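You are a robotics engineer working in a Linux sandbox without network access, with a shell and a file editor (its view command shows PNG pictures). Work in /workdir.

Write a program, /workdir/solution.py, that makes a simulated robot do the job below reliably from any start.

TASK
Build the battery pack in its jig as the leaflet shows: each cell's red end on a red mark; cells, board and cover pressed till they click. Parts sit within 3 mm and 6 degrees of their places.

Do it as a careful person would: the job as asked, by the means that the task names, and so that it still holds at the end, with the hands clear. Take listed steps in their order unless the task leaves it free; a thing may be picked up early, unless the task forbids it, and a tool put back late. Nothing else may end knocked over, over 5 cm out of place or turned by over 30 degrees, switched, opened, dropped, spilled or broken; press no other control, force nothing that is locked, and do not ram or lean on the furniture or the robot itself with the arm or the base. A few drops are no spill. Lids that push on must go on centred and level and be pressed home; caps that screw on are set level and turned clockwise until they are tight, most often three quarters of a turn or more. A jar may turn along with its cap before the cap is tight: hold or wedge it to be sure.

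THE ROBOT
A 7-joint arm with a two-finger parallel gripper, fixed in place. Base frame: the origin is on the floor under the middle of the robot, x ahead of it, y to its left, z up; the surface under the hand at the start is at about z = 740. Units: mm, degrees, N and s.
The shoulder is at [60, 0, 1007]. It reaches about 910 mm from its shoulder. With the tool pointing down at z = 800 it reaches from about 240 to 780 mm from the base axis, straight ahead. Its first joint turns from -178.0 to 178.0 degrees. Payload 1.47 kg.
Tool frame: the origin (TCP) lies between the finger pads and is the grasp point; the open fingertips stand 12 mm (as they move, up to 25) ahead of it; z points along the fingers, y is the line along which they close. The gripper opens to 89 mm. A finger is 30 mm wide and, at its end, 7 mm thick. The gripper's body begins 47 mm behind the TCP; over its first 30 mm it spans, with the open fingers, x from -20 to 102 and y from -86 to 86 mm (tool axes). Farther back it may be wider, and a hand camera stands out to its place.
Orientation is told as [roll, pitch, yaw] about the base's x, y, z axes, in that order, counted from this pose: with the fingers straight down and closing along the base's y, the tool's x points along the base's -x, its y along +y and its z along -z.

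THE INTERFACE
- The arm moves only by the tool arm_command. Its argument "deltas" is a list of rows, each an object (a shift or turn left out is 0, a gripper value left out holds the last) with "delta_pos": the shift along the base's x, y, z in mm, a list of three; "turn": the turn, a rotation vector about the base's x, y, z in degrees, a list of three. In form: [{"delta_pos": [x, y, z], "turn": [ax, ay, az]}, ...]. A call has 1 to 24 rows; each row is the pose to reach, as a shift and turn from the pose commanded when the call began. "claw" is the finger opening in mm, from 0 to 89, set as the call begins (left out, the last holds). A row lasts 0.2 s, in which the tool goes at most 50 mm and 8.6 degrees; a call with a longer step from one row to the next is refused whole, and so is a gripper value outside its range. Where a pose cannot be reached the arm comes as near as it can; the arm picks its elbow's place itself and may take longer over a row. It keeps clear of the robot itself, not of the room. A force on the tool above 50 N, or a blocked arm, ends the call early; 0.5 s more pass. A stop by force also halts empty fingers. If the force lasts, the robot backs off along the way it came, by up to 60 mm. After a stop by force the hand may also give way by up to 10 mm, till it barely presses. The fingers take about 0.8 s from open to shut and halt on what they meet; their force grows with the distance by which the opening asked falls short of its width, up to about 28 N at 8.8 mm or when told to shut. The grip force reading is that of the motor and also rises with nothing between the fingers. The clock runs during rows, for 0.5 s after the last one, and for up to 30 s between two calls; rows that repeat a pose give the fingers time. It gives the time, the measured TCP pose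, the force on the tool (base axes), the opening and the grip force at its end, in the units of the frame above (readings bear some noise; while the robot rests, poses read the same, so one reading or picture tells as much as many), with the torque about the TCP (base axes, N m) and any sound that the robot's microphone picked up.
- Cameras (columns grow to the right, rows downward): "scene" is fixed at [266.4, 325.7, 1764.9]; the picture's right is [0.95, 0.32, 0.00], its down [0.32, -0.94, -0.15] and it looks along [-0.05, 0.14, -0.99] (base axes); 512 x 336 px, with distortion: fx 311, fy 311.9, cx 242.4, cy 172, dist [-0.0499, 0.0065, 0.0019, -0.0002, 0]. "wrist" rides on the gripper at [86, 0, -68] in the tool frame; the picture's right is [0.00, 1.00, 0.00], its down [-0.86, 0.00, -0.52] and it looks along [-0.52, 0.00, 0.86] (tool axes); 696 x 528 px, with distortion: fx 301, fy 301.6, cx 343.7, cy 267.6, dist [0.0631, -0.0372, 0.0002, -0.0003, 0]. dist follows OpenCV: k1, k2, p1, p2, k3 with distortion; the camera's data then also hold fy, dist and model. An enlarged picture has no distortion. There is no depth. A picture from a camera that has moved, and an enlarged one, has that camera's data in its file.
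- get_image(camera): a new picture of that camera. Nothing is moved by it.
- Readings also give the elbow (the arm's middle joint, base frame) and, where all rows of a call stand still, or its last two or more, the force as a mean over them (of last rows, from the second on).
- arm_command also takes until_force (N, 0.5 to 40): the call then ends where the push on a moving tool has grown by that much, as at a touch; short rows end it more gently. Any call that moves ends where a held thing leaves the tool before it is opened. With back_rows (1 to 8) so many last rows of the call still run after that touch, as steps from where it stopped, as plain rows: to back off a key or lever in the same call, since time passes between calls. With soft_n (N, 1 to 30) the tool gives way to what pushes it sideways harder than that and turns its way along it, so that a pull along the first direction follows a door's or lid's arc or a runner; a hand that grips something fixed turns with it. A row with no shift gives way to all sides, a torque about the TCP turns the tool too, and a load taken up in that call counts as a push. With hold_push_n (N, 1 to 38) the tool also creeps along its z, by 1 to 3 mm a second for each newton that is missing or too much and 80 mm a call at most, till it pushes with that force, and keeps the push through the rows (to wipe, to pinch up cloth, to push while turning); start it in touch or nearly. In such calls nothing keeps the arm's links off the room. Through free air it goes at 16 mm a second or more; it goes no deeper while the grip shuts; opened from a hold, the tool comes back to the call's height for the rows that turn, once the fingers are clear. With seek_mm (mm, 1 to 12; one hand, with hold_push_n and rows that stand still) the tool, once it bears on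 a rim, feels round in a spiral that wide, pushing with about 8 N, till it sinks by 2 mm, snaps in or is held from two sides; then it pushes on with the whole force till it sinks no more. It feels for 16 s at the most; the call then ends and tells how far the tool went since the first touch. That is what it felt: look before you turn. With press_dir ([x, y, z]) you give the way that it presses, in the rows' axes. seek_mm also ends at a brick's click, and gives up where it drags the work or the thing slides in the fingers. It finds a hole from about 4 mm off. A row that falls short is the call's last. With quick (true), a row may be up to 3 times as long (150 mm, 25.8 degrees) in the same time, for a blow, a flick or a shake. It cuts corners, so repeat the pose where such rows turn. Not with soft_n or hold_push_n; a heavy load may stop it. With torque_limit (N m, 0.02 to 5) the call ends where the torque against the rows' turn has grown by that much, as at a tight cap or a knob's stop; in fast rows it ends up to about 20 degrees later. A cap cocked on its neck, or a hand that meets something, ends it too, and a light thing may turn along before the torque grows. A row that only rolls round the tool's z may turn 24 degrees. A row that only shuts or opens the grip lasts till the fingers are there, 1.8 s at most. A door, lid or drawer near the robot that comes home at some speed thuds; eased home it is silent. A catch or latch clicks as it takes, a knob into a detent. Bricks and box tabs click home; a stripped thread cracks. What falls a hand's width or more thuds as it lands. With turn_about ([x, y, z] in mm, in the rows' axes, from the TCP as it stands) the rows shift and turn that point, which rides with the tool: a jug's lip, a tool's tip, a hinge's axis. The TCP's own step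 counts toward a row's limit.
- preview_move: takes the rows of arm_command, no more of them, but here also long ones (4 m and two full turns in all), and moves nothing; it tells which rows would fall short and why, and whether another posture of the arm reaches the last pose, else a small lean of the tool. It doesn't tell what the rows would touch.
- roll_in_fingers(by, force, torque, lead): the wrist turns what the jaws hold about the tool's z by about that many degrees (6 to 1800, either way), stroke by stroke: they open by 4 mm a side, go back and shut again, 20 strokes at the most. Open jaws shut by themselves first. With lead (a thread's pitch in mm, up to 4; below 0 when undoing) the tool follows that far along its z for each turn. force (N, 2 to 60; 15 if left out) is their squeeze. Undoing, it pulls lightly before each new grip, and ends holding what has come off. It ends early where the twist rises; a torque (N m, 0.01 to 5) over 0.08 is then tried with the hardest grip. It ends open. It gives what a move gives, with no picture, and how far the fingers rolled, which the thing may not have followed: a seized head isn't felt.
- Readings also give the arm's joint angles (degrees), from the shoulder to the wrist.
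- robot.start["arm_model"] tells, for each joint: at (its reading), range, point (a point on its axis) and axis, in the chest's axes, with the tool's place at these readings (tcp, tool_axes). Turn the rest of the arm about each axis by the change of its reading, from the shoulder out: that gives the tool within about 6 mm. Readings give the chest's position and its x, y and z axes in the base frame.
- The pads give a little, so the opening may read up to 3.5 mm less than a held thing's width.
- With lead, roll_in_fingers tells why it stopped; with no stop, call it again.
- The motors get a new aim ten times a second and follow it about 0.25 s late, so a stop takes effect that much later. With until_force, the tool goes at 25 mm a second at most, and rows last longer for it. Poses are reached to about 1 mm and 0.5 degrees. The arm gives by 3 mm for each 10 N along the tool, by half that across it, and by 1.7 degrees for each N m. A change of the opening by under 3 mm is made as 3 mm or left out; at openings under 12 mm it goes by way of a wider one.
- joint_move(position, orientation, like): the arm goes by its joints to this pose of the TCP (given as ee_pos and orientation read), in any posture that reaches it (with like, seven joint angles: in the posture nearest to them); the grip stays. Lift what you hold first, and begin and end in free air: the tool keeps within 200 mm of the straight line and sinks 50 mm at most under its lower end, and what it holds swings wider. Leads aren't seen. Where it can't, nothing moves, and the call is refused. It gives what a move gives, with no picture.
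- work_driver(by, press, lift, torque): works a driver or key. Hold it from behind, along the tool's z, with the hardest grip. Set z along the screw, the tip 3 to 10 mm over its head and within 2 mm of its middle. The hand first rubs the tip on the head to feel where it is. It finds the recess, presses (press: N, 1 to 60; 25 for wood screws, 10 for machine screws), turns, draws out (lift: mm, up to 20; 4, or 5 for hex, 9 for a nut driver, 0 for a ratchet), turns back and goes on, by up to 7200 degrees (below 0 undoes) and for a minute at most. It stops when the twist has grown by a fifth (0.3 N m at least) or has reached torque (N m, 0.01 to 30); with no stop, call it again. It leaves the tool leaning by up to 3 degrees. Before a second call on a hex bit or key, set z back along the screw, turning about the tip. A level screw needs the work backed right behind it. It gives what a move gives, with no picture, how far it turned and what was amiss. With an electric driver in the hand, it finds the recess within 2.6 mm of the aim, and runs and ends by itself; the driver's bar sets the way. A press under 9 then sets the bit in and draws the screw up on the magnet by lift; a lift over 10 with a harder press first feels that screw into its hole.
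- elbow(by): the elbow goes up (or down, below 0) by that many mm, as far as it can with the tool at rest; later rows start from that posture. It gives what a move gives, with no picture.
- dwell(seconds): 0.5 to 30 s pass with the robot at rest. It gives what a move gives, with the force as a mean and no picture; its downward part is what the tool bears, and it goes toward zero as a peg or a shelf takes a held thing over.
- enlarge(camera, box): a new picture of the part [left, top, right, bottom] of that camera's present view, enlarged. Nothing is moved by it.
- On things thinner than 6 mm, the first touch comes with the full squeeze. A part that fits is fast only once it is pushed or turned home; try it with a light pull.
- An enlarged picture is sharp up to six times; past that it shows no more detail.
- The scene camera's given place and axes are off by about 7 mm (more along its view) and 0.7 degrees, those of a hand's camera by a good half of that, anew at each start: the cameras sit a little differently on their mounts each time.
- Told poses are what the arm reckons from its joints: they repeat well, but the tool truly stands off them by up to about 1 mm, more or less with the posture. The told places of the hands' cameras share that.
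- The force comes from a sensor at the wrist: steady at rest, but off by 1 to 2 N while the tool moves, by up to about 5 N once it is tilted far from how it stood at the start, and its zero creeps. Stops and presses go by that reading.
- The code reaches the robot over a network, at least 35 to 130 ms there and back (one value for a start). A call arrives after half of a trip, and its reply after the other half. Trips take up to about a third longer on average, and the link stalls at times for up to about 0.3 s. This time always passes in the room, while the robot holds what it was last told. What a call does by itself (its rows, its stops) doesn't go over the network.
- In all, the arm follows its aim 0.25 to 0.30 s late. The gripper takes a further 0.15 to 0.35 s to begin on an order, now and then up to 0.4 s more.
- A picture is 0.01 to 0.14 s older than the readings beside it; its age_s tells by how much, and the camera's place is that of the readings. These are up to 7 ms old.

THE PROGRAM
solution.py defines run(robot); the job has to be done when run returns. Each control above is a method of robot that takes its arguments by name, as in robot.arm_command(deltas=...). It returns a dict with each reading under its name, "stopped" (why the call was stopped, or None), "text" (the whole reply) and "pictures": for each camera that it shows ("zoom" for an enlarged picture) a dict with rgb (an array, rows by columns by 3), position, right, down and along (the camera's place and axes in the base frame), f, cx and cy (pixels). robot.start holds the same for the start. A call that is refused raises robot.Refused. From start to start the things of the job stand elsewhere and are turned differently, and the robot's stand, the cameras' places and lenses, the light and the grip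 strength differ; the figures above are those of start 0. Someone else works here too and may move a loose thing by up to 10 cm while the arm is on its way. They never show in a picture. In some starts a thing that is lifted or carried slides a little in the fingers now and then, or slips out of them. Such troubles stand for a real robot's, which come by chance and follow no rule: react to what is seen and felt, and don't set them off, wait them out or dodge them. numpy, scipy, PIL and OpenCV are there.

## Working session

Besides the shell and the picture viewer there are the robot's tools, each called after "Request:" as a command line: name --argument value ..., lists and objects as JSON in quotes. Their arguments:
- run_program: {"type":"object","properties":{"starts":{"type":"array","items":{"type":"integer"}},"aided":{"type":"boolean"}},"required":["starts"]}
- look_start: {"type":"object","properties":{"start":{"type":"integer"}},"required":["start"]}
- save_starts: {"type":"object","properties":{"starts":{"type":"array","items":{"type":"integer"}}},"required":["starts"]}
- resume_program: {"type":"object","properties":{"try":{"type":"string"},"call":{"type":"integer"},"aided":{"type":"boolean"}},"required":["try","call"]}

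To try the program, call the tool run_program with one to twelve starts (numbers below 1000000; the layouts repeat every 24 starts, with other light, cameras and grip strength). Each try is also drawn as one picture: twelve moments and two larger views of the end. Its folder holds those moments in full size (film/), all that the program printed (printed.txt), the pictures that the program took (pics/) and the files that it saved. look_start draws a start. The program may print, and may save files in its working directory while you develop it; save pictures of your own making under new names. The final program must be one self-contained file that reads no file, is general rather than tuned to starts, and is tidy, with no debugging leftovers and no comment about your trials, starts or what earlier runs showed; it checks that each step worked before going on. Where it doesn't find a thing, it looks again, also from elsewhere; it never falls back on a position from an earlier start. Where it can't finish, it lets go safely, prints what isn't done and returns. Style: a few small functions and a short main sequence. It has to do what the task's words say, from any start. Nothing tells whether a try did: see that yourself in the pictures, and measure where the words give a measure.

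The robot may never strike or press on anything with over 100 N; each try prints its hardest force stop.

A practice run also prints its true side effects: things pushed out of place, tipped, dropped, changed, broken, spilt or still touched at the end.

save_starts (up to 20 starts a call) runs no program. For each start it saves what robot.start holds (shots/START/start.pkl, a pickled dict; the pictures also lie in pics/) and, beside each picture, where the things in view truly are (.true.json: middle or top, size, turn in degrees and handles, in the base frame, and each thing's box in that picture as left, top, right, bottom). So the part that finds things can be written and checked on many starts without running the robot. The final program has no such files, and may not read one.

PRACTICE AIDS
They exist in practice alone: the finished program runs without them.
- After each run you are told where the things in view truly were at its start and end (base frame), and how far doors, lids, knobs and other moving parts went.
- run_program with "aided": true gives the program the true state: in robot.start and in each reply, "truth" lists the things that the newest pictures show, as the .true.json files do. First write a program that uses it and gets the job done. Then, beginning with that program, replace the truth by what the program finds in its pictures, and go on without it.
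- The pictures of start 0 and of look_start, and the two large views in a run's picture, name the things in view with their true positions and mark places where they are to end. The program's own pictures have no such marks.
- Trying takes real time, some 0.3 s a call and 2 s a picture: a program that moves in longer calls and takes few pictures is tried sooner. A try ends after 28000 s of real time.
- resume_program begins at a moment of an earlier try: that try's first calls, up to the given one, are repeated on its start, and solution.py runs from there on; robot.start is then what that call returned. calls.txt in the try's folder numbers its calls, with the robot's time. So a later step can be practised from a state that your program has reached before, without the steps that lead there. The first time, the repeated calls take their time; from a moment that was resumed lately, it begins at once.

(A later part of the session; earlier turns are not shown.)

View /workdir/pics/a.png

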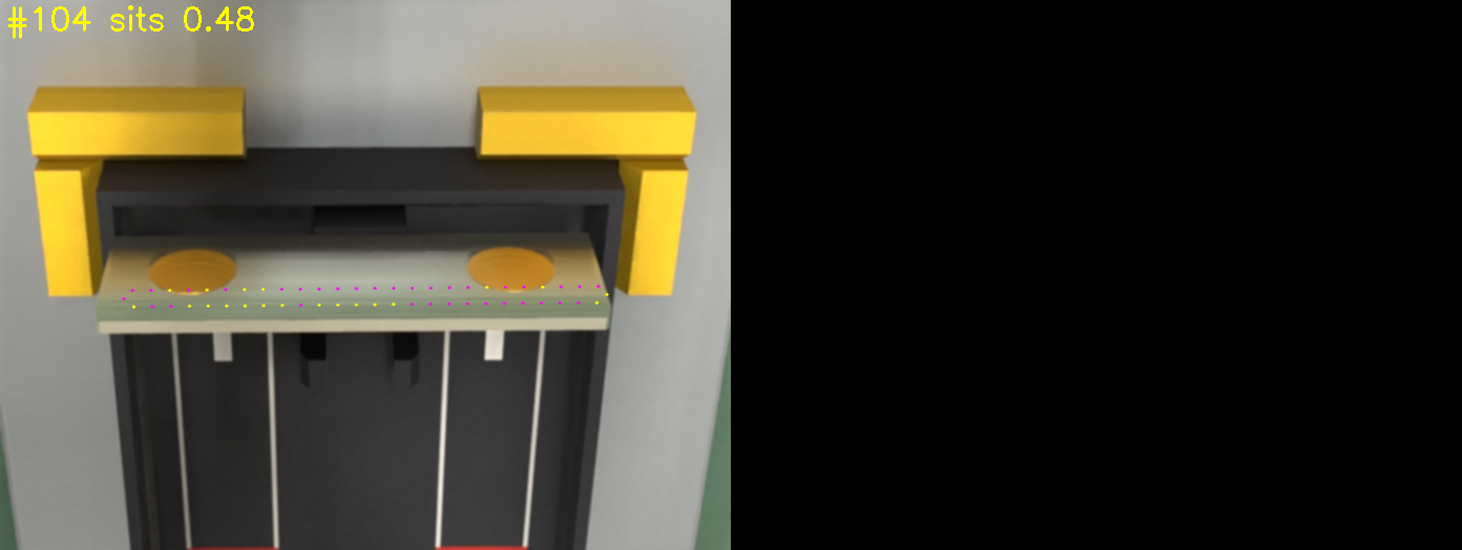

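```bash
cd /workdir; cat src/a_core.py src/b_models.py
```

```text
"""Builds the battery pack in its jig: shell, four contact plates, six cells, board, cover.

Poses are 4 x 4 matrices in the base frame; lengths are in mm and angles in degrees.
"""
from contextlib import suppress
from dataclasses import dataclass
from itertools import product

import cv2
import numpy as np
from scipy.optimize import least_squares
from scipy.spatial import ConvexHull
from scipy.spatial.transform import Rotation

BENCH_Z = 740.0
SHOULDER = np.array([60.0, 0.0, 1007.0])
UP = np.array([0.0, 0.0, 1.0])
DOWNWARD = np.diag([-1.0, 1.0, -1.0, 1.0])


class Trouble(Exception):
    """A step did not work as it should."""


# ---------------------------------------------------------------- poses

def pose(position=(0, 0, 0), yaw=0.0, lean=(0, 0, 0)):
    """A turn about z, then a lean (rotation vector), then a shift."""
    result = np.eye(4)
    result[:3, :3] = (Rotation.from_rotvec(lean, degrees=True)
                      * Rotation.from_rotvec(UP * yaw, degrees=True)).as_matrix()
    result[:3, 3] = position
    return result


def split(matrix):
    """The position, yaw and lean that pose() would take to give this matrix."""
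    axis = np.cross(UP, matrix[:3, 2])
    sine = np.linalg.norm(axis)
    lean = axis * np.degrees(np.arctan2(sine, matrix[2, 2])) / max(sine, 1e-9)
    level = pose(lean=-lean) @ matrix
    return matrix[:3, 3].copy(), np.degrees(np.arctan2(level[1, 0], level[0, 0])), lean


def shift(x=0.0, y=0.0, z=0.0):
    return pose((x, y, z))


def inverse(matrix):
    return np.linalg.inv(matrix)


def carry(matrix, points):
    return np.asarray(points, float) @ matrix[:3, :3].T + matrix[:3, 3]


def rotation_between(start, end):
    return Rotation.from_matrix(end[:3, :3] @ start[:3, :3].T).as_rotvec(degrees=True)


def apart(one, other):
    """The distance and the angle between two poses."""
    return np.linalg.norm(one[:3, 3] - other[:3, 3]), np.linalg.norm(rotation_between(one, other))


def wrap(angle):
    return (angle + 180) % 360 - 180


def azimuth(point):
    return np.degrees(np.arctan2(point[1] - SHOULDER[1], point[0] - SHOULDER[0]))


def raised(matrix, height):
    return shift(z=height - matrix[2, 3]) @ matrix


def fingertip(opening):
    """How far the fingertips stand ahead of the TCP."""
    return np.interp(opening, [0, 6, 13, 25, 30, 40, 57, 70, 89],
                     [24.8, 25.2, 25.5, 25.5, 25.2, 24.4, 22, 19, 12.2])


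# ---------------------------------------------------------------- the arm

class Arm:
    """Moves the tool to absolute poses and keeps the latest readings."""

    def __init__(self, robot):
        self.robot, self.reading, self.snaps = robot, robot.start, 0
        self.aim = self.tool

    @property
    def tool(self):
        result = shift(*self.reading["ee_pos"])
        result[:3, :3] = Rotation.from_euler("xyz", self.reading["orientation"], degrees=True).as_matrix()
        return result @ DOWNWARD

    @property
    def opening(self):
        return self.reading["gripper_width"]

    def command(self, rows, **options):
        self.reading = self.robot.arm_command(deltas=rows, **options)
        self.snaps += any(word in str(self.reading.get("heard")) for word in ("snap", "click"))
        return self.reading["stopped"]

    def twist_to(self, goal):
        """The turn about the vertical that leaves the last joint nearest its middle, and that joint's angle."""
        here = self.reading["joint angles"][6] + wrap(azimuth(goal[:3, 3]) - azimuth(self.aim[:3, 3]))
        joint = wrap(here - split(goal @ DOWNWARD)[1] + split(self.aim @ DOWNWARD)[1])
        return here - joint, joint

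    def path(self, goal, step):
        (start, yaw, lean), (end, _, end_lean) = split(self.aim @ DOWNWARD), split(goal @ DOWNWARD)
        twist = self.twist_to(goal)[0]
        if abs(wrap(twist)) < 20:
            twist = wrap(twist)
        count = max(np.linalg.norm(end - start) / step, np.hypot(twist, np.linalg.norm(end_lean - lean)) / 7.5, 1)
        return [pose(start + t * (end - start), yaw + t * twist, lean + t * (end_lean - lean)) @ DOWNWARD
                for t in np.linspace(0, 1, int(np.ceil(count)) + 1)[1:]]

    def rows(self, poses):
        return [{"delta_pos": (p[:3, 3] - self.aim[:3, 3]).tolist(), "turn": rotation_between(self.aim, p).tolist()}
                for p in poses]

    def follow(self, poses, **options):
        """Runs through the poses; tells why it was stopped, if it was."""
        for first in range(0, len(poses), 22):
            part = poses[first:first + 22]
            stopped = self.command(self.rows(part), **options)
            if stopped:
                line = part[-1][:3, 3] - self.aim[:3, 3]
                gone = (self.tool[:3, 3] - self.aim[:3, 3]) @ line / max(line @ line, 1e-6)
                on_line = shift(*(gone * line)) @ self.aim
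                self.aim = on_line if max(apart(on_line, self.tool)) < 2.5 else self.tool
                return stopped
            self.aim = part[-1]
        return None

    def move(self, goal, step=40, settle=0, **options):
        """A move through free air."""
        for _ in range(3):
            stopped = self.follow(self.path(goal, step) + [goal] * settle, **options)
            if stopped:
                raise Trouble("a move was stopped: " + stopped)
            if max(apart(self.tool, goal)) < 2:
                drift = 0.3 * (self.tool[:3, 3] - goal[:3, 3])
                self.aim = shift(*drift) @ goal @ pose(lean=0.3 * goal[:3, :3].T @ rotation_between(goal, self.tool))
                return
            self.aim = self.tool
        raise Trouble("a pose is out of reach")

    def touch(self, goal, force=4, step=3):
        """Goes toward the goal till something resists; tells whether something did."""
        return bool(self.follow(self.path(goal, step), until_force=force))

    def grip(self, opening):
        self.command([{"delta_pos": [0, 0, 0]}], claw=float(opening))

    def is_twisted(self):
        """Whether the elbow has wandered far aside or the wrist has flipped."""
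        joints = self.reading["joint angles"]
        return abs(joints[2]) > 55 or abs(joints[4]) > 100

    def reaches(self, goal):
        poses = self.path(goal, 40)[1::2] + [goal]
        return "would fall short" not in self.robot.preview_move(deltas=self.rows(poses[-24:]))

    def unwind(self, goal):
        """Goes to the goal by the joints, ending with the elbow straight above the arm."""
        heading = azimuth(goal[:3, 3])
        like = [heading, 0, 0, 110, 0, 75, wrap(heading - split(goal @ DOWNWARD)[1] - 180)]
        angles = Rotation.from_matrix((goal @ DOWNWARD)[:3, :3]).as_euler("xyz", degrees=True)
        self.reading = self.robot.joint_move(position=goal[:3, 3].tolist(), orientation=angles.tolist(),
                                             like=[float(angle) for angle in like])
        self.aim = self.tool


# ---------------------------------------------------------------- what things look like

# Ranges of log(red / green), log(blue / green), log brightness (once the mat reads MAT) and local contrast.
MAT = np.log([76.0, 100.0, 86.0])
COLOURS = {
    "red": ((0.35, 9), (-0.6, 9), (-9, 9)),
    "teal": ((-9, -0.48), (-0.3, 9), (-9, 9)),
    "green": ((-9, -0.45), (-9, -0.3), (-9, 9)),
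    "olive": ((-0.4, 0.05), (-9, -0.24), (-9, 0.15)),
    "laminate": ((-9, 0.05), (-9, -0.22), (-9, 0.4), (-9, -0.05)),
    "gold": ((-0.12, 0.6), (-9, -0.38), (-9, 9)),
    "brass": ((-0.12, 9), (-9, -0.45)),
    "grey": ((-0.13, 0.3), (-0.3, 0.3), (-0.4, 9)),
    "white": ((-0.13, 0.3), (-0.3, 0.3), (0.05, 9)),
    "dark": ((-0.2, 0.4), (-0.3, 0.4), (-9, -0.1)),
    "shiny": ((-0.2, 0.35), (-0.5, 0.3), (-0.6, 9), (0.03, 9)),
    "any": ((-9, 9),),
}


def box(colour, x, y, z):
    """A convex body is a colour (None if it only stands in the way) and its corners."""
    return colour, np.array(list(product(x, y, z)), float)


def rod(colour, x, radius, y=0.0, z=0.0):
    angles = np.radians(np.arange(5, 360, 10))
    return colour, np.array([(end, y + radius * np.cos(a), z + radius * np.sin(a)) for end in x for a in angles])


def span(middle, half):
    return middle - half, middle + half


def basin(x, y, floor, rim, height):
    """A floor with a rim of that width and height round it; x and y are half its length and width."""
    return ([box(None, (-x, x), (-y, y), (0, floor))]
            + [box(None, (-x, x), (side * y, side * (y - rim)), (0, height)) for side in SIDES]
            + [box(None, (side * x, side * (x - rim)), (-y, y), (0, height)) for side in SIDES])


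def tray(x, y, fittings=()):
    return [box("grey", (-x, x), (-y, y), (0, 7))], basin(x, y, 4, 3.5, 7) + list(fittings)


def top_points(corners):
    """Points on the top of a box."""
    low, high = corners.min(axis=0), corners.max(axis=0)
    x, y = (np.linspace(low[k], high[k], int((high[k] - low[k]) / 2.5) + 2) for k in (0, 1))
    return np.array(list(product(x, y, high[2:])))


class Model:
    """The bodies that a thing is seen by and those that the hand has to avoid.

    height is that of its origin over the bench; freedom tells how far it may lie from a first estimate,
    and turns are the ways in which it may have landed after a fall.
    """

    def __init__(self, name, look, bulk=(), height=0, cues=None, freedom=(3, 3, 0.3, 0.1, 0.1, 2), turns=()):
        self.name, self.look, self.bulk, self.height = name, look, bulk, height
        self.freedom, self.turns = freedom, turns
        self.cues = cues or {colour for colour, _ in look if colour}
        self.faces = [ConvexHull(corners).equations if np.linalg.matrix_rank(corners - corners[0], 0.01) == 3
                      else None for _, corners in look]
        self.corners = np.vstack([corners for _, corners in look])
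        self.size = np.abs(self.corners).max(axis=0)
        self.tops = np.vstack([np.zeros((0, 3))] + [top_points(corners) for _, corners in bulk])

    def among(self, others):
        """This model, partly hidden by other models at the given poses in its frame."""
        screens = [(None, carry(where, corners)) for model, where in others for _, corners in model.bulk]
        return Model(self.name, self.look + screens, (), self.height, self.cues, self.freedom)


SIDES = (-1, 1)
SLOTS = (-103.5, -34.5, 34.5, 103.5)
BAYS = [(x, y) for y in (16.5, -16.5) for x in (-69, 0, 69)]
SOCKETS = [(x, 32.5) for x in (-63, -21, 21, 63)]

BRACKETS = [box("gold", (i * x, i * 120.2), (j * y, j * 36.2), (0, 7))
            for i in SIDES for j in SIDES for x, y in ((113.2, 13), (97, 29.2))]
JIG = Model("jig", BRACKETS, BRACKETS + [box(None, (-132, 132), (-46, 46), (-12, 0))], 12)

MARKS = [box("red", span(x + 20.85, 7.2), span(y, 6.25), (2.6,)) for x, y in BAYS]
PLUSES = [box("white", span(x + 20.85, i), span(y, j), (2.6,)) for x, y in BAYS for i, j in ((4, 1.1), (1.1, 4))]
WALLS = box("dark", (-112.5, 112.5), (-28.5, 28.5), (0, 11))
PINS = [box(None, span(side * 42, 2.5), (-2.5, 2.5), (0, 24)) for side in SIDES]
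MINUSES = [box("white", span(x - 20.15, 4), span(y, 1.1), (2.6,)) for x, y in BAYS]
CLIPS = [box(None, span(x, 16.5), (-6.5, 6.5), (0, 11)) for x in SLOTS]
SHELL = Model("shell", MARKS + PLUSES + MINUSES + [WALLS], basin(112.5, 28.5, 2.5, 2, 11) + CLIPS + PINS, 4,
              ["red", "dark"], (3, 3, 4, 10, 3, 2))
PRINT = Model("marks", MARKS + PLUSES, cues=["red"], freedom=(5, 5, 5, 1, 1, 2))

DISCS = [rod("brass", (i * 1.2,), 4.5, j * 16.5, 8.8) for i in SIDES for j in SIDES]
SHEET = box(None, (-1, 1), (-25.7, 25.7), (0, 17))
PLATE = Model("contact plate", DISCS + [SHEET], [SHEET], 4, freedom=(3, 3, 0.5, 0.3, 3, 2))
TOPPLED = pose((-8.5, 0, 1.2), lean=(0, 90, 0))
EITHER_WAY = ([rod("brass", (i * 1.1,), 4.4, j * 16.5, 8.5) for i in SIDES for j in SIDES]
              + [box("any", (-1, 1), (-25.5, 25.5), (0, 17))])
FALLEN = Model("fallen plate", [(colour, carry(TOPPLED, corners)) for colour, corners in EITHER_WAY],
               (), 0, ["brass"], (4, 4, 6, 15, 15, 5), [pose(lean=(0, lean, 0)) for lean in (0, 45, -45, 85, -85)])
RIDGE = Model("top of a plate", [box("shiny", (-1, 1), (-25.7, 25.7), (17,))])

CAN = [rod("teal", (-32.1, 21.9), 9.1), rod("red", (21.9, 31.9), 9.1)]
CELL = Model("cell", CAN, [box(None, span(0, 32.5), span(0, 9), span(0, 9))], 11, freedom=(3, 3, 4, 0.01, 6, 3))

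STRIPS = [box("green", x, (-6.5, 6.5), (0, 1.6)) for x in ((-65, -1), (29, 65))]
CONNECTOR = box("grey", (-1, 29), (-6.3, 6.3), (1.6, 13))
CHIPS = [box("dark", span(x, 3.5), (-3, 3), (1.6, 2.6)) for x in (-56.2, -28.2, -16.2, 55)]
CONTACTS = [box("dark", span(14 + 3.5 * k, 0.5), (-4, 4), (13,)) for k in range(-3, 4)]
BOARD = Model("board", STRIPS + [CONNECTOR] + CHIPS + CONTACTS, STRIPS + [CONNECTOR], 2, ["green"],
              (4, 4, 6, 8, 8, 3))
ON_EDGE = pose((0, -0.8, 0), lean=(-90, 0, 0))
FACES = [box("any", (-65, 65), (-6.5, 6.5), (0, 1.6)), box("laminate", (-64, 64), (-6, 6), (0.2, 1.4)),
         box("olive", (-64.9, 64.9), (-6.4, 6.4), (0,)), ("any", CONNECTOR[1])]
TUMBLED = Model("tumbled board", [(colour, carry(ON_EDGE, corners)) for colour, corners in FACES],
                (), 0, ["laminate"], (4, 4, 6, 15, 8, 3),
                [pose(yaw=yaw) @ pose(lean=(roll, 0, 0)) for yaw in (0, 180) for roll in (0, 90, -90, 180)])

LID = box("dark", (-112.5, 112.5), (-28.5, 28.5), (0, 15))
COVER = Model("cover", [LID, box("white", (-100.5, -16), (-20, 20), (15,))], [LID], 4, freedom=(3, 3, 4, 10, 3, 2))

SHELL_TRAY = Model("shell tray", *tray(125, 88))
PEGS = [box(None, span(x + i * 24, 2), span(y + j * 11, 1.5), (0, 14))
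        for x in (-50, 50) for y in (-52, 0, 52) for i in SIDES for j in SIDES]
CELL_TRAY = Model("cell tray", *tray(108, 88, PEGS))
HOLDERS = ([box(None, span(x, 4), span(y, 29), (0, 10)) for x, y in SOCKETS]
           + [box(None, span(side * 22, 6), span(-41, 6), (0, 12)) for side in SIDES])
PLATE_TRAY = Model("plate tray", *tray(85, 73, HOLDERS))
LEAFLET = Model("leaflet", [box("grey", (-210, 210), (0, 40), (0,))])
PAGE = Model("page", [("grey", np.array([(x, z / 2, z) for x in (-210, 210) for z in (0, 120)], float))],
             freedom=(40, 5, 0.1, 0.5, 0.1, 3))


def fingers(opening, margin=0.8):
    """The fingers in the tool's frame, as boxes."""
    inner, tip = opening / 2 - margin, fingertip(opening) + margin
    pieces = ((15, 7, 0, 12), (15, 10, 12, 22), (16, 22, 22, 45), (18, 42, 45, 75))
    return [box(None, span(0, x + margin), (side * inner, side * (inner + thick + 2 * margin)), (tip - far, tip - near))
            for side in SIDES for x, thick, near, far in pieces]
```

```bash
cd /workdir; cat src/c_view.py src/d_grasps.py
```

```text
# ---------------------------------------------------------------- seeing

class View:
    """A picture with its camera; mount is the correction to the camera's told pose."""

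    def __init__(self, picture, mount=np.eye(4), mat=MAT, cover=()):
        self.rgb = cv2.GaussianBlur(np.float32(picture["rgb"]), (0, 0), 0.9)
        self.focal, self.centre = picture["f"], np.array([picture["cx"], picture["cy"]])
        self.distortion = picture.get("dist", [0, 0])[:2]
        self.told = shift(*picture["position"])
        self.told[:3, :3] = np.transpose([picture["right"], picture["down"], picture["along"]])
        self.camera, self.mat, self.maps = self.told @ mount, mat, {}
        self.hidden = np.zeros(self.rgb.shape[:2], np.uint8)
        for corners in cover:
            cv2.fillConvexPoly(self.hidden, cv2.convexHull(np.int32(self.project(corners))), 1)

    def project(self, points):
        local = (np.asarray(points, float) - self.camera[:3, 3]) @ self.camera[:3, :3]
        flat = local[..., :2] / np.maximum(local[..., 2:], 1)
        radius = np.minimum((flat ** 2).sum(-1, keepdims=True), 2)
        return flat * (1 + self.distortion[0] * radius + self.distortion[1] * radius ** 2) * self.focal + self.centre

    def colour(self, name):
        """How well each pixel has this colour, from 0 to 1; NaN where the hand is in the way."""
        if name not in self.maps:
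            red, green, blue = np.moveaxis(np.log(self.rgb + 4) - self.mat + MAT, -1, 0)
            light = (red + green + blue) / 3 - MAT.mean()
            values = red - green, blue - green, light, light - cv2.blur(light, (31, 31))
            inside = np.min([np.minimum(v - low, high - v) for v, (low, high) in zip(values, COLOURS[name])], axis=0)
            self.maps[name] = np.float32(np.where(self.hidden, np.nan, np.clip(inside / 0.12 + 0.5, 0, 1)))
        return self.maps[name]

    def mat_pixels(self):
        red, green, blue = np.moveaxis(np.log(cv2.blur(self.rgb, (3, 3)) + 8), -1, 0)
        greenness = green - (red + blue) / 2
        return (greenness > np.percentile(greenness, 25) + 0.11) & (green - red > 0.03) & (green > 3.6)


def sample(image, pixels):
    """The image's values at these pixels; NaN outside it."""
    pixels = np.float32(np.clip(pixels, -9, 9999))
    return cv2.remap(np.float32(image), pixels[..., 0], pixels[..., 1], cv2.INTER_LINEAR, borderValue=(np.nan,) * 3)


def ground(frame, size, step, height=0.0):
    """A grid of points round the frame's origin."""
    x, y = np.meshgrid(*(np.arange(-(half // step), half // step + 1) * step for half in size))
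    return carry(frame, np.dstack([x, y, np.full(x.shape, float(height))]))


def find_mat(view):
    """The bench's frame (origin at the mat's front right corner, y to the back) and the mat's width."""
    points = ground(shift(z=BENCH_Z), (1000, 1000), 3)
    mask = cv2.morphologyEx(np.uint8(sample(view.mat_pixels(), view.project(points)) > 0.5), cv2.MORPH_OPEN,
                            np.ones((3, 3)))
    count, labels, stats, _ = cv2.connectedComponentsWithStats(cv2.dilate(mask, np.ones((19, 19))))
    if count < 2 or stats[1:, 4].max() < 5000:
        raise Trouble("the mat is not in sight")
    mat = points[(labels == 1 + stats[1:, 4].argmax()) & (mask > 0)]
    middle, _, angle = cv2.minAreaRect(np.float32(mat[:, :2]))
    outward = np.degrees(np.arctan2(middle[1], middle[0]))
    yaw = min(angle + 90 * np.arange(4), key=lambda a: abs(wrap(a + 80 - outward)))
    (left, front), (right, _) = np.percentile(carry(pose(yaw=-yaw), mat)[:, :2], [0.3, 99.7], axis=0)
    return pose(yaw=yaw) @ shift(right, front, BENCH_Z), right - left


def stencil(bodies, yaw, step, radius):
    """Weights that add up what lies in the bodies' footprints and take off what lies just around them."""
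    inside = np.zeros((2 * radius + 1,) * 2, np.uint8)
    for corners in bodies:
        outline = cv2.convexHull(np.int32((carry(pose(yaw=yaw), corners)[:, :2] / step + radius) * 16))
        cv2.fillConvexPoly(inside, outline, 1, shift=4)
    ring = cv2.dilate(inside, np.ones((5, 5))) - inside
    inside -= cv2.erode(inside, np.ones((9, 9)), borderValue=0)
    return np.float32(inside / inside.sum() - ring / ring.sum())


def search(views, model, frame, size, yaws=None, step=2.0):
    """Level poses of the model within size of the frame's origin with their scores (up to 1), best first."""
    radius = int(np.linalg.norm(model.corners[:, :2], axis=1).max() / step) + 4
    padded = [half + radius * step for half in size]
    layers = []
    for colour in model.cues:
        bodies = [corners for name, corners in model.look if name == colour and np.ptp(corners, axis=0).max() > 8.5]
        points = ground(frame, padded, step, (bodies[0][:, 2].mean() + bodies[0][:, 2].max()) / 2)
        seen = np.ma.masked_invalid([sample(view.colour(colour), view.project(points)) for view in views])
        layers.append((bodies, np.float32(seen.mean(axis=0).filled(0.4))))
    low, high = yaws or (-180, 180)
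    angles = np.linspace(low, high, int((high - low) * radius / 100) + 2)
    best = best_yaw = -9
    for yaw in angles:
        score = np.prod([cv2.matchTemplate(image, stencil(bodies, yaw, step, radius), cv2.TM_CCORR).clip(0)
                         for bodies, image in layers], axis=0) ** (1 / len(layers))
        best, best_yaw = np.maximum(best, score), np.where(score > best, yaw, best_yaw)
    rows, columns = np.nonzero((best == cv2.dilate(np.float32(best), np.ones((9, 9)))) & (best > 0.15))
    centre = (np.array(best.shape) - 1) / 2
    found = [(best[i, j], frame @ pose(((j - centre[1]) * step, (i - centre[0]) * step, 0), best_yaw[i, j]))
             for i, j in zip(rows, columns)]
    return sorted(found, key=lambda item: -item[0])[:30]


def blocked(points, eye, faces):
    """Which points the convex body with these faces hides from the eye."""
    gap, rate = points @ faces[:, :3].T + faces[:, 3] + 0.05, (eye - points) @ faces[:, :3].T
    with np.errstate(divide="ignore", invalid="ignore"):
        at = -gap / rate
    return np.where(rate < 0, at, 0).max(axis=1).clip(0) < np.where(rate >= 0, at, 1).min(axis=1)


def outline(view, model, where):
    """Points of the model on the outlines of its bodies, their outward normals in the picture, and their colours."""
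    points, normals, colours = [], [], []
    for colour, corners in model.look:
        if colour:
            pixels = view.project(carry(where, corners))
            order = cv2.convexHull(np.float32(pixels), returnPoints=False)[:, 0]
            for i, j in zip(order, np.roll(order, -1)):
                length = np.linalg.norm(corners[j] - corners[i])
                count = int(np.clip(length / 1.5, 1, 20 + length / 8))
                along = pixels[j] - pixels[i]
                points += [corners[i] + (corners[j] - corners[i]) * (k + 0.5) / count for k in range(count)]
                normals += [np.array([along[1], -along[0]]) / max(np.linalg.norm(along), 1e-9)] * count
                colours += [colour] * count
    points, eye = np.array(points), carry(inverse(where), view.camera[:3, 3])
    seen = np.ones(len(points), bool)
    for (_, corners), faces in zip(model.look, model.faces):
        if faces is not None and corners is not WALLS[1]:
            seen &= ~blocked(points, eye, faces)
    return points[seen], np.array(normals)[seen], np.array(colours)[seen]


def edges(view, model, where, reach):
    """For each outline point in sight: the point, its normal, the edge found within reach (NaN if none), mm a pixel."""
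    points, normals, colours = outline(view, model, where)
    if not len(points):
        return points, normals, normals, np.zeros(0)
    placed = carry(where, points)
    scale = (placed - view.camera[:3, 3]) @ view.camera[:3, 2] / view.focal
    pixels, half = view.project(placed), int(max(reach / np.median(np.abs(scale)), 2)) + 3
    track = pixels[:, None] + np.arange(-half, half + 1)[:, None] * normals[:, None]
    own = np.zeros(track.shape[:2])
    for colour in set(colours):
        own[colours == colour] = sample(view.colour(colour), track[colours == colour])
    rgb = sample(view.rgb, track)
    slope = np.nan_to_num(np.linalg.norm(rgb[:, 2:] - rgb[:, :-2], axis=2))
    change = np.nan_to_num(np.maximum(own[:, :-6], own[:, 1:-5]) - np.minimum(own[:, 6:], own[:, 5:-1]))
    change[colours == "any"] = 0.31
    peak = (slope[:, 2:-2] >= slope[:, 1:-3]) & (slope[:, 2:-2] >= slope[:, 3:-1])
    score = slope[:, 2:-2] * change * (change > 0.3) * peak * (1 - 0.5 * np.linspace(-1, 1, change.shape[1]) ** 2)
    best, each = score.argmax(axis=1), np.arange(len(points))
    before, at, after = (slope[each, best + k] for k in (1, 2, 3))
    offset = best + 3 - half + 0.5 * (after - before) / np.maximum(2 * at - before - after, 1e-6)
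    found = np.where(score[each, best, None] > 2, pixels + offset[:, None] * normals, np.nan)
    seen = ~np.isnan(own[:, half - 3] + own[:, half + 3])
    return points[seen], normals[seen], found[seen], scale[seen]


def nudge(values):
    """A small change of pose: a shift and a rotation vector."""
    return pose(values[:3], lean=values[3:6])


def fit(views, model, guess, freedom, reaches=(4, 2, 1, 0.7)):
    """The pose that lays the model's outlines on the edges seen, and the share of its outlines that were found.

    freedom tells how far the thing may be from the guess along and about its own axes.
    """
    values, freedom, misses = np.zeros(6), np.array(freedom, float), np.zeros(0)
    for reach in reaches:
        matches = [(view, *edges(view, model, guess @ nudge(values), reach)) for view in views]

        def offsets(trial):
            where = guess @ nudge(trial)
            return np.concatenate([((view.project(carry(where, points)) - found) * normals).sum(1)
                                   / np.maximum(1, 0.2 / scale) for view, points, normals, found, scale in matches])

        if np.isfinite(offsets(values)).sum() < 12:
            return guess, 0.0
        for _ in range(6):
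            misses = offsets(values)
            good = np.isfinite(misses)
            slopes = np.transpose([(offsets(values + 0.01 * unit) - misses)[good] / 0.01 for unit in np.eye(6)])
            weights = 0.15 / (1 + (misses[good] / (1.2 * reach)) ** 2) ** 2
            values = values - np.linalg.solve(slopes.T * weights @ slopes + np.diag(freedom ** -2),
                                              slopes.T * weights @ misses[good] + values / freedom ** 2)
    return guess @ nudge(values), np.sum(np.abs(misses) < 2) / max(len(misses), 40)


def calibrate(sightings, guess):
    """The correction to the camera's mount that makes the views agree on the shell, its pose, and the misfit."""
    spots = np.array([corners.mean(axis=0) for _, corners in MARKS])
    in_camera = [carry(inverse(view.camera) @ where, spots) for view, where in sightings]

    def misses(values):
        placed = carry(guess @ pose(values[6:9], values[9]), spots)
        errors = []
        for (view, _), seen in zip(sightings, in_camera):
            local = carry(inverse(view.told @ nudge(values)), placed)
            errors.append((local[:, :2] / local[:, 2:] * seen[:, 2:] - seen[:, :2]).ravel())
        return np.concatenate(errors + [values[:6] * [0.03, 0.03, 0.03, 0.2, 0.2, 0.2], [values[8] * 0.5]])

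    result = least_squares(misses, np.zeros(10), loss="soft_l1", f_scale=0.3)
    return nudge(result.x), guess @ pose(result.x[6:9], result.x[9]), np.sqrt(np.mean(result.fun[:-7] ** 2))




# ---------------------------------------------------------------- ways to grip

class Grasp:
    """The tool's pose in a thing's frame, and the thing's pose in the shut hand.

    low is the height of the fingertips' lowest edge in the thing's frame. A grasp that is not direct
    only serves to move the thing to where a better one can be had.
    """

    def __init__(self, spot, width, opening, yaw, low, offset, pitch, roll, cost, direct):
        level = pose(spot, yaw)
        tips = shift(offset - pitch / 4, 0, low + 15 * abs(np.sin(np.radians(pitch))))
        tool = tips @ pose(lean=(0, pitch, 0)) @ shift(z=fingertip(width)) @ DOWNWARD
        self.tool, self.hold = level @ pose(lean=(roll, 0, 0)) @ tool, inverse(level @ tool)
        self.width, self.opening, self.low, self.direct = width, opening, low, direct
        self.cost = cost + 0.15 * (abs(offset) + abs(pitch) + abs(wrap(4 * roll)) / 4) + 6 * (not direct)

    def clearance(self, points):
        """How near the fingers come to these points of the tool's frame as they go in and shut."""
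        x, y, behind = np.abs(points[:, 0]), np.abs(points[:, 1]), fingertip(self.width) - points[:, 2]
        outside = self.opening / 2 + np.interp(behind, [0, 12, 22, 45, 75], [7, 7.5, 10, 22, 42])
        return np.max([x - 15, y - outside, self.width / 2 - y, -1.5 * behind], axis=0).min(initial=99)


def grasps(spot, width, openings, yaws, lows, offsets=(0,), pitches=(0,), rolls=(0,), direct=True, extra=0):
    """All combinations; the first opening and the first height cost least."""
    return [Grasp(spot, width, opening, yaw, low, offset, pitch, roll,
                  extra + 1.5 * (opening != openings[0]) + 0.5 * abs(low - lows[0]), direct)
            for opening, yaw, low, offset, pitch, roll in product(openings, yaws, lows, offsets, pitches, rolls)]


ACROSS, LENGTHWISE = (0, 180), (90, -90)
PLUG, WAIST = (14, 0, 0), (14, 5.7, 0)
PITCHES = (0, 8, -8, 16, -16, 23, -23, 30, -30)
GRASPS = {
    SHELL: grasps(0, 57, (72, 65), ACROSS, (3.5, 6, 7.5), (0, 20, -20, 45, -45)),
    PLATE: (grasps(0, 51, (62,), ACROSS, (7.5, 6), pitches=(0, -8, 8, -16, -21, -26))
            + grasps(0, 51, (62,), ACROSS, (9,), (0,), (0, -8, 8, -16, -21), (4, -4), extra=8)),
    CELL: (grasps(0, 18, (28, 23.5), ACROSS, (-4, -6), range(-8, 9, 4), PITCHES, (0, 9, -9))
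           + grasps(0, 18, (28, 23.5), ACROSS, (-4, -6), (-20, -16, -12, 12, 16, 20), PITCHES, (0, 9, -9), direct=False)
           + grasps(0, 65, (78, 72), LENGTHWISE, (-4, -6, -1), (0, 6, -6), PITCHES, direct=False)),
    BOARD: (grasps(PLUG, 12.5, (28, 20), ACROSS, (3, 5.5), (0, 6, -6), PITCHES)
            + grasps(PLUG, 12.5, (20,), ACROSS, (5, 7), (0,), PITCHES, (9, -9, 17, -17), direct=False)
            + grasps(PLUG, 30, (42, 37), LENGTHWISE, (4, 6.5), (0, 5, -5, 11, -11), PITCHES, direct=False)
            + grasps(PLUG, 30, (37,), LENGTHWISE, (6,), (0,), PITCHES, (7, -7), direct=False, extra=10)),
    TUMBLED: (grasps((14, 17.5, 0), 30, (39,), (-90,), (-4.5,), rolls=ACROSS, extra=-15)
              + grasps((14, 17.5, 0), 30, (39,), (90,), (-4.5,), rolls=ACROSS, direct=False)
              + grasps((-20, -1, 0), 2.6, (13,), ACROSS, (0,), rolls=ACROSS, direct=False, extra=6)
              + grasps(WAIST, 12.4, (28, 21), ACROSS, (-2.5, 0), (0, 6, -6), (0, 16, -16), range(0, 360, 15), False)),
    COVER: grasps(0, 57, (72, 65), ACROSS, (4, 7, 10), (0, 20, -20, 45, -45)),
    FALLEN: (grasps(0, 51, (62, 57), ACROSS, (-1.5,), (6,))
             + grasps(0, 17, (27, 23), LENGTHWISE, (-1.5,), range(-20, 21, 5), (0, 20, -20, 45), direct=False)
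             + grasps(0, 51, (62, 57), ACROSS, (-1.5,), range(-6, 7, 3), (0, 20, -20, 45), direct=False, extra=2)),
}
LAID_LOW = grasps(0, 51, (62,), (0,), (-8.8,), (18,), (66,))[0]


def hull(opening):
    """Points on the outside of the gripper's body, its camera and the wrist, in the tool's frame."""
    angles = np.radians(np.arange(0, 360, 30))
    return np.vstack([box(None, (-20, 20), span(0, opening / 2 + 42), (-47, -100))[1],
                      box(None, (102,), span(0, 48), (-47, -100))[1],
                      box(None, (-38, 38), span(0, 55), (-85, -150))[1],
                      [(48 * np.cos(a), 48 * np.sin(a), z) for a in angles for z in (-150, -290)]])


def stretch(tool):
    """How far from the shoulder the wrist has to be."""
    elbow_side = carry(tool, (0, 0, -247)) - SHOULDER
    along = elbow_side @ tool[:3, 2]
    return np.hypot(np.sqrt(elbow_side @ elbow_side - along ** 2) - 76, along)


def tucked(tool):
    """The pose, drawn toward the shoulder by as much as it lies beyond easy reach."""
    inward = (SHOULDER - tool[:3, 3]) * (1, 1, 0)
    return shift(*inward * max(stretch(tool) - 635, 0) / np.linalg.norm(inward)) @ tool


def backed(tool, distance):
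    return tool @ shift(z=-distance)
```

```bash
cd /workdir; cat src/e_bench.py
```

```text
# ---------------------------------------------------------------- the bench

CARRY_Z = 835.0
BARRED = 1000.0
CAMERA = shift(86.5, 0, -68) @ pose(yaw=90, lean=(0, -31, 0))
COUNTS = {JIG: 1, SHELL_TRAY: 1, CELL_TRAY: 1, PLATE_TRAY: 1, SHELL: 1, CELL: 6, BOARD: 1, COVER: 1}
TRAYS = (SHELL_TRAY, CELL_TRAY, PLATE_TRAY)


def level(where, height):
    return pose((where[0, 3], where[1, 3], height), split(where)[1])


def covers(model, where, other, margin=(0, 0)):
    """Whether the other pose's origin lies within the thing's footprint."""
    return np.all(np.abs((inverse(where) @ other)[:2, 3]) < model.size[:2] + margin)


class Bench:
    """The arm at its bench, and what it knows of the things there."""

    def __init__(self, arm):
        self.arm, self.mount, self.mat = arm, np.eye(4), MAT
        self.frame = self.width = self.page = None
        self.things = []        # (model, pose) of all that is not in the jig
        self.built = []         # (model, pose in the shell's frame) of what is
        self.play = np.eye(4)   # the shell's pose in the jig
        self.mistaken = []      # (model, pose) that a closer look did not bear out
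        self.load = None        # what is in the hand
        self.lost_at = None     # where the hand was when it last lost its load
        self.glimpses = {}      # the views in which a lost thing was found, by its model
        self.offsets = []       # of the camera's told place from where the tool's told pose puts it
        self.surveys = 0

    def poses(self, model):
        return [where for kind, where in self.things if kind is model]

    def forget(self, model, where):
        self.things = [(kind, at) for kind, at in self.things if kind is not model or at is not where]

    def update(self, model, old, new):
        self.forget(model, old)
        self.things.append((model, new))
        return new

    @property
    def jig(self):
        if not self.poses(JIG):
            raise Trouble("the jig is not in sight")
        return self.poses(JIG)[0]

    @property
    def pack(self):
        return self.jig @ self.play

    def is_built(self, model, where):
        """Whether both ends of a thing seen there belong to parts that are already in the pack."""
        ends = [where @ shift(0.6 * side * model.size[0]) for side in SIDES]
        return all(any(kind is model and covers(model, self.pack @ seat, end, (5, 0)) for kind, seat in self.built)
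                   for end in ends)

    def settled(self, model, where):
        """The pose of a thing if it lies flat on the mat or on a tray's floor."""
        on_tray = any(kind in TRAYS and covers(kind, at, where) for kind, at in self.things)
        return level(where, BENCH_Z + 4 * on_tray - model.corners[:, 2].min())

    def doubts(self, model, where):
        return sum(kind is model and apart(at, where)[0] < 12 for kind, at in self.mistaken)

    def obstacles(self, target, radius=80):
        """Points on the tops of all but the target, near it."""
        others = [(kind, where) for kind, where in self.things if where is not target]
        others += [(kind, self.pack @ seat) for kind, seat in self.built]
        points = np.vstack([carry(where, kind.tops) for kind, where in others]
                           + [ground(level(target, BENCH_Z), (70, 70), 3).reshape(-1, 3)])
        return points[np.linalg.norm(points[:, :2] - target[:2, 3], axis=1) < radius]

    def room(self, tool, opening):
        """How far the hand's body is from the wall, the leaflet, and what stands left of the mat."""
        points = carry(tool, hull(opening))
        x, _, z = carry(inverse(self.frame), points).T
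        gaps = [-x, z - 15, np.maximum(x + self.width + 15, z - 105)]
        if self.page is not None:
            x, y, z = carry(inverse(self.page), points).T
            gaps.append(np.max([0.89 * (z / 2 - y), np.abs(x) - 230, z - 290], axis=0))
        return np.min(gaps)

    def strain(self, tool, opening):
        """0 for a pose that is easy to take, growing as it gets tight; over BARRED where it cannot be taken."""
        room, reach, last_joint = self.room(tool, opening), stretch(tool), abs(self.arm.twist_to(tool)[1])
        return (max(22 - room, 0) ** 2 / 25 + max(reach - 615, 0) ** 2 / 40 + max(last_joint - 160, 0) / 4
                + BARRED * (room < 3 or reach > 645))

    def easiest(self, tools, opening):
        """The tool's poses in the order of their strain, or else of how far the hand has to turn."""
        return sorted(tools, key=lambda tool: self.strain(tool, opening) + apart(tool, self.arm.aim)[1] / 180)

    def rise(self):
        if self.arm.aim[2, 3] < CARRY_Z - 5:
            self.arm.move(tucked(raised(self.arm.aim, CARRY_Z)), 15)

    def straighten(self):
        """Takes the hand high over the mat's middle and brings the arm back into its plain posture."""
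        arm, high = self.arm, self.frame @ pose((-self.width / 2, 170, 340), -90) @ DOWNWARD
        self.rise()
        with suppress(Trouble):
            arm.move(shift(*(high - arm.aim)[:3, 3]) @ arm.aim)
        arm.unwind(high)

    def travel(self, goal, **options):
        """Rises, then goes to the goal; by way of the mat's middle if the straight way is too tight."""
        arm, goal = self.arm, tucked(goal)
        self.rise()
        if not self.load and (arm.is_twisted() or not arm.reaches(goal)):
            self.straighten()
        opening = max(arm.opening, options.get("claw", 0))
        way = [self.room(tool, opening) for tool in [arm.aim] + arm.path(goal, 20)]
        if min(way) < min(20, way[0] - 1, way[-1] - 1) or not arm.reaches(goal):
            for via in (arm.aim.copy(), goal.copy()):
                via[:3, 3] = carry(self.frame, (-self.width / 2, 190, max(via[2, 3], CARRY_Z) - BENCH_Z))
                arm.move(via)
        elif options.get("claw", 0) > arm.opening and self.room(arm.aim, opening) < 20:
            arm.move(goal)
        arm.move(goal, settle=2, **options)

    def view(self, points):
        """A picture from the hand's camera, enlarged to hold these points."""
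        camera = self.arm.tool @ CAMERA
        local = carry(inverse(camera), points)
        pixels, size = local[:, :2] / np.maximum(local[:, 2:], 1) * 301, np.array([348, 264])
        half = np.clip((np.ptp(pixels, axis=0) / 2 / size).max(), 1 / 6, 1) * size
        middle = np.clip((pixels.max(axis=0) + pixels.min(axis=0)) / 2 + size, half, 2 * size - half)
        reply = self.arm.robot.enlarge(camera="wrist", box=[int(edge) for edge in np.r_[middle - half, middle + half]])
        picture = dict(reply["pictures"]["zoom"])
        self.offsets.append(picture["position"] - camera[:3, 3])
        picture["position"] = picture["position"] - np.mean(self.offsets, axis=0)
        cover = [carry(self.arm.tool, corners) for _, corners in fingers(self.arm.opening)]
        return View(picture, self.mount, self.mat, cover)

    def view_of(self, model, where, margin):
        low, high = model.corners.min(axis=0), model.corners.max(axis=0)
        return self.view(carry(where, box(None, *zip(low - [margin, margin, 0], high + [margin, margin, 0]))[1]))

    def take_bearings(self):
        """Finds the mat from the fixed camera, then more exactly from the hand's."""
        arm = self.arm
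        self.frame, self.width = find_mat(View(arm.robot.get_image(camera="scene")["pictures"]["scene"]))
        self.straighten()
        arm.move(self.frame @ pose((-self.width / 2, 200, 380), -90, (10, 0, 0)) @ DOWNWARD, settle=2, claw=89)
        self.frame, self.width = find_mat(View(arm.robot.get_image(camera="wrist")["pictures"]["wrist"]))

    def overviews(self):
        """Two pictures that cover the mat, from another place each time."""
        middle, views = self.frame @ shift(-self.width / 2), []
        side = (0, -70, 70)[self.surveys % 3]
        for y, z, lean, centre in ((200, 380, 10, 200), (300, 350, 22, 370)):
            self.travel(middle @ pose((side, y, z), -90, (lean, 0, 0)) @ DOWNWARD, claw=89)
            views.append(self.view(carry(middle, box(None, span(0, 365), span(centre, 230), (0,))[1])))
        if not self.surveys:
            self.mat = np.median(np.log(views[0].rgb + 4)[views[0].mat_pixels()], axis=0)
        for view in views:
            view.mat = self.mat
        self.surveys += 1
        return views

    def survey(self):
        """Finds all that is not yet in the jig, the jig itself, the trays and the leaflet."""
        views, half = self.overviews(), self.width / 2
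        for _, where in search(views, LEAFLET, self.frame @ shift(-half, 480), (half, 150), (-30, 30), 4)[:1]:
            self.page = fit(views, PAGE, where, PAGE.freedom, (50, 25, 8, 4))[0]
        self.things = []
        for model, count in COUNTS.items():
            count -= sum(kind is model for kind, _ in self.built)
            if count:
                self.things += [(model, where) for where in self.pick_out(views, model, count)]

    def expect_plates(self):
        """Takes the plates that are not yet in the pack to stand in their sockets; they are used in turn."""
        sockets = SOCKETS[sum(kind is PLATE for kind, _ in self.built):]
        self.things = [(kind, where) for kind, where in self.things if kind is not PLATE]
        self.things += [(PLATE, where @ shift(x, y, 4)) for where in self.poses(PLATE_TRAY) for x, y in sockets]

    def pick_out(self, views, model, count):
        """The likeliest poses of so many things of one kind."""
        frame, found = self.frame @ shift(-self.width / 2, 250, model.height), []
        yaws, step = ((-90, 90), 3) if model in (JIG, *TRAYS) else (None, 2)
        for score, where in search(views, model, frame, (self.width / 2 + 20, 280), yaws, step):
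            if len(found) < count + 3 and not self.is_built(model, where):
                where, share = fit(views, model, where, model.freedom, (5, 3, 2))
                found.append((score + share - 0.4 * self.doubts(model, where), where))
        chosen = []
        for _, where in sorted(found, key=lambda item: -item[0]):
            if all(apart(where, other)[0] > 14 for other in chosen):
                chosen.append(where)
        return chosen[:count]

    def fit_lost(self, views, model, guesses):
        """The best fit of a thing that has landed any way up near one of the guesses and is not yet accounted for."""
        known = self.poses(PLATE)[1:] + [self.pack @ seat for kind, seat in self.built if kind is PLATE]
        fits = [fit(views, model, guess @ turn, model.freedom, (5, 3, 2, 1))
                for guess, turn in product(guesses, model.turns)]
        fits = [(where, share - 0.1 * self.doubts(model, where)) for where, share in fits
                if not any(covers(PLATE, at, where, (4, -18)) for at in known)]
        return max(fits, key=lambda item: item[1], default=(None, 0))

    def look_down(self, spot, half):
        """A picture of the bench round a spot, in a list that is empty if the hand cannot go over it."""
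        look = tucked(level(spot, BENCH_Z + 140) @ DOWNWARD)
        if self.strain(look, 89) < 30:
            with suppress(Trouble):
                self.travel(look, claw=89)
                return [self.view(carry(spot, box(None, span(0, half), span(0, half), (0,))[1]))]
        return []

    def find_lost(self, model):
        """Looks over the mat piece by piece, from where the thing was lost outward, and confirms it from both sides."""
        lost_at = self.jig if self.lost_at is None else self.lost_at
        stagger, axis, length = self.surveys % 3 * 20, model.size.argmax(), model.size.max()
        tiles = [(self.frame @ pose((x - stagger, y - stagger, 10), yaw), yaw)
                 for x in np.arange(-70, -self.width, -130) for y in (80, 210, 340, 450) for yaw in ACROSS]
        for tile, _ in sorted(tiles, key=lambda item: apart(item[0], lost_at)[0] + item[1] / 2):
            views = self.look_down(tile, 65 + length)
            guesses = search(views, model, tile, (47 + length,) * 2, (-90, 90), 1.5)[:5] if views else []
            where, share = self.fit_lost(views, model, [guess for _, guess in guesses])
            if share > 0.6:
                spot = pose(where[:3, 3], np.degrees(np.arctan2(where[1, axis], where[0, axis])))
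                views += [view for yaw in LENGTHWISE for view in self.look_down(spot @ pose(yaw=yaw), 20 + length)]
                nearby = [(0, 0, 0), (0, 0, -6), (0, 0, 6), (0.42 * length, 0, 0), (-0.42 * length, 0, 0)]
                where, share = self.fit_lost(views, model, [spot @ pose(near, -90 * axis) for near in nearby])
                if share > 0.6:
                    self.glimpses = {model: views}
                    return where
        return None

    def locate(self, views, model, guess, lifts=(0,)):
        """The exact pose of a thing near the guess, and the share of its outlines that were found."""
        starts = [start for lift in lifts for _, start in
                  search(views, model, level(guess, BENCH_Z + model.height + lift), (22, 22), (-15, 15), 1.5)[:1]]
        fits = [fit(views, model, start, model.freedom, (5, 3, 2, 1, 0.7)) for start in [guess] + starts]
        where, share = max(fits, key=lambda item: item[1] * (not self.is_built(model, item[0])))
        flat = self.settled(model, where)
        distance, angle = apart(flat, where)
        if model is not PLATE and distance < 2.6 and angle < (10 if model is FALLEN else 3.5):
            where = fit(views, model, flat, (3, 3, 0.1, 0.01, 0.1, 3), (2, 1, 0.7))[0]
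        return where, share

    def calibrate(self):
        """Finds how the hand's camera sits on its mount, from four views of the shell's marks."""
        if not self.poses(SHELL):
            raise Trouble("the shell is not in sight")
        shell, sightings = level(self.poses(SHELL)[0], BENCH_Z + SHELL.height), []
        for yaw, height, lean in ((-90, 930, 15), (180, 850, 0), (-90, 840, 0), (0, 850, 0)):
            self.travel(level(shell, height) @ pose((21, 0, 0), yaw, (lean, 0, 0)) @ DOWNWARD)
            view = self.view_of(PRINT, shell, 14)
            for _, guess in search([view], PRINT, shell, (16, 16), (-3, 3), 1)[:1]:
                where, share = fit([view], PRINT, guess, PRINT.freedom)
                sightings += [(view, where)] * bool(share > 0.6)
        mount, _, misfit = calibrate(sightings, shell) if len(sightings) == 4 else (None, None, np.inf)
        if misfit > 0.4:
            self.mistaken.append((SHELL, self.poses(SHELL)[0]))
            raise Trouble("the views of the shell do not agree")
        self.mount = mount

    def inspect(self):
        """Measures the jig and the shell in it anew."""
        old = self.jig
        self.travel(level(old, 865) @ pose(yaw=-90) @ DOWNWARD, claw=89)
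        view = self.view_of(JIG, old, 16)
        jig, share = self.locate([view], JIG.among(self.built), old)
        if share < 0.5:
            raise Trouble("the jig is not where it was")
        self.update(JIG, old, jig)
        if self.built:
            pack, share = fit([view], PRINT.among(self.built[1:]), self.pack, (1, 1, 0.05, 0.02, 0.02, 0.2), (1.5, 1, 0.7))
            if share > 0.4:
                self.play = inverse(jig) @ pack
```

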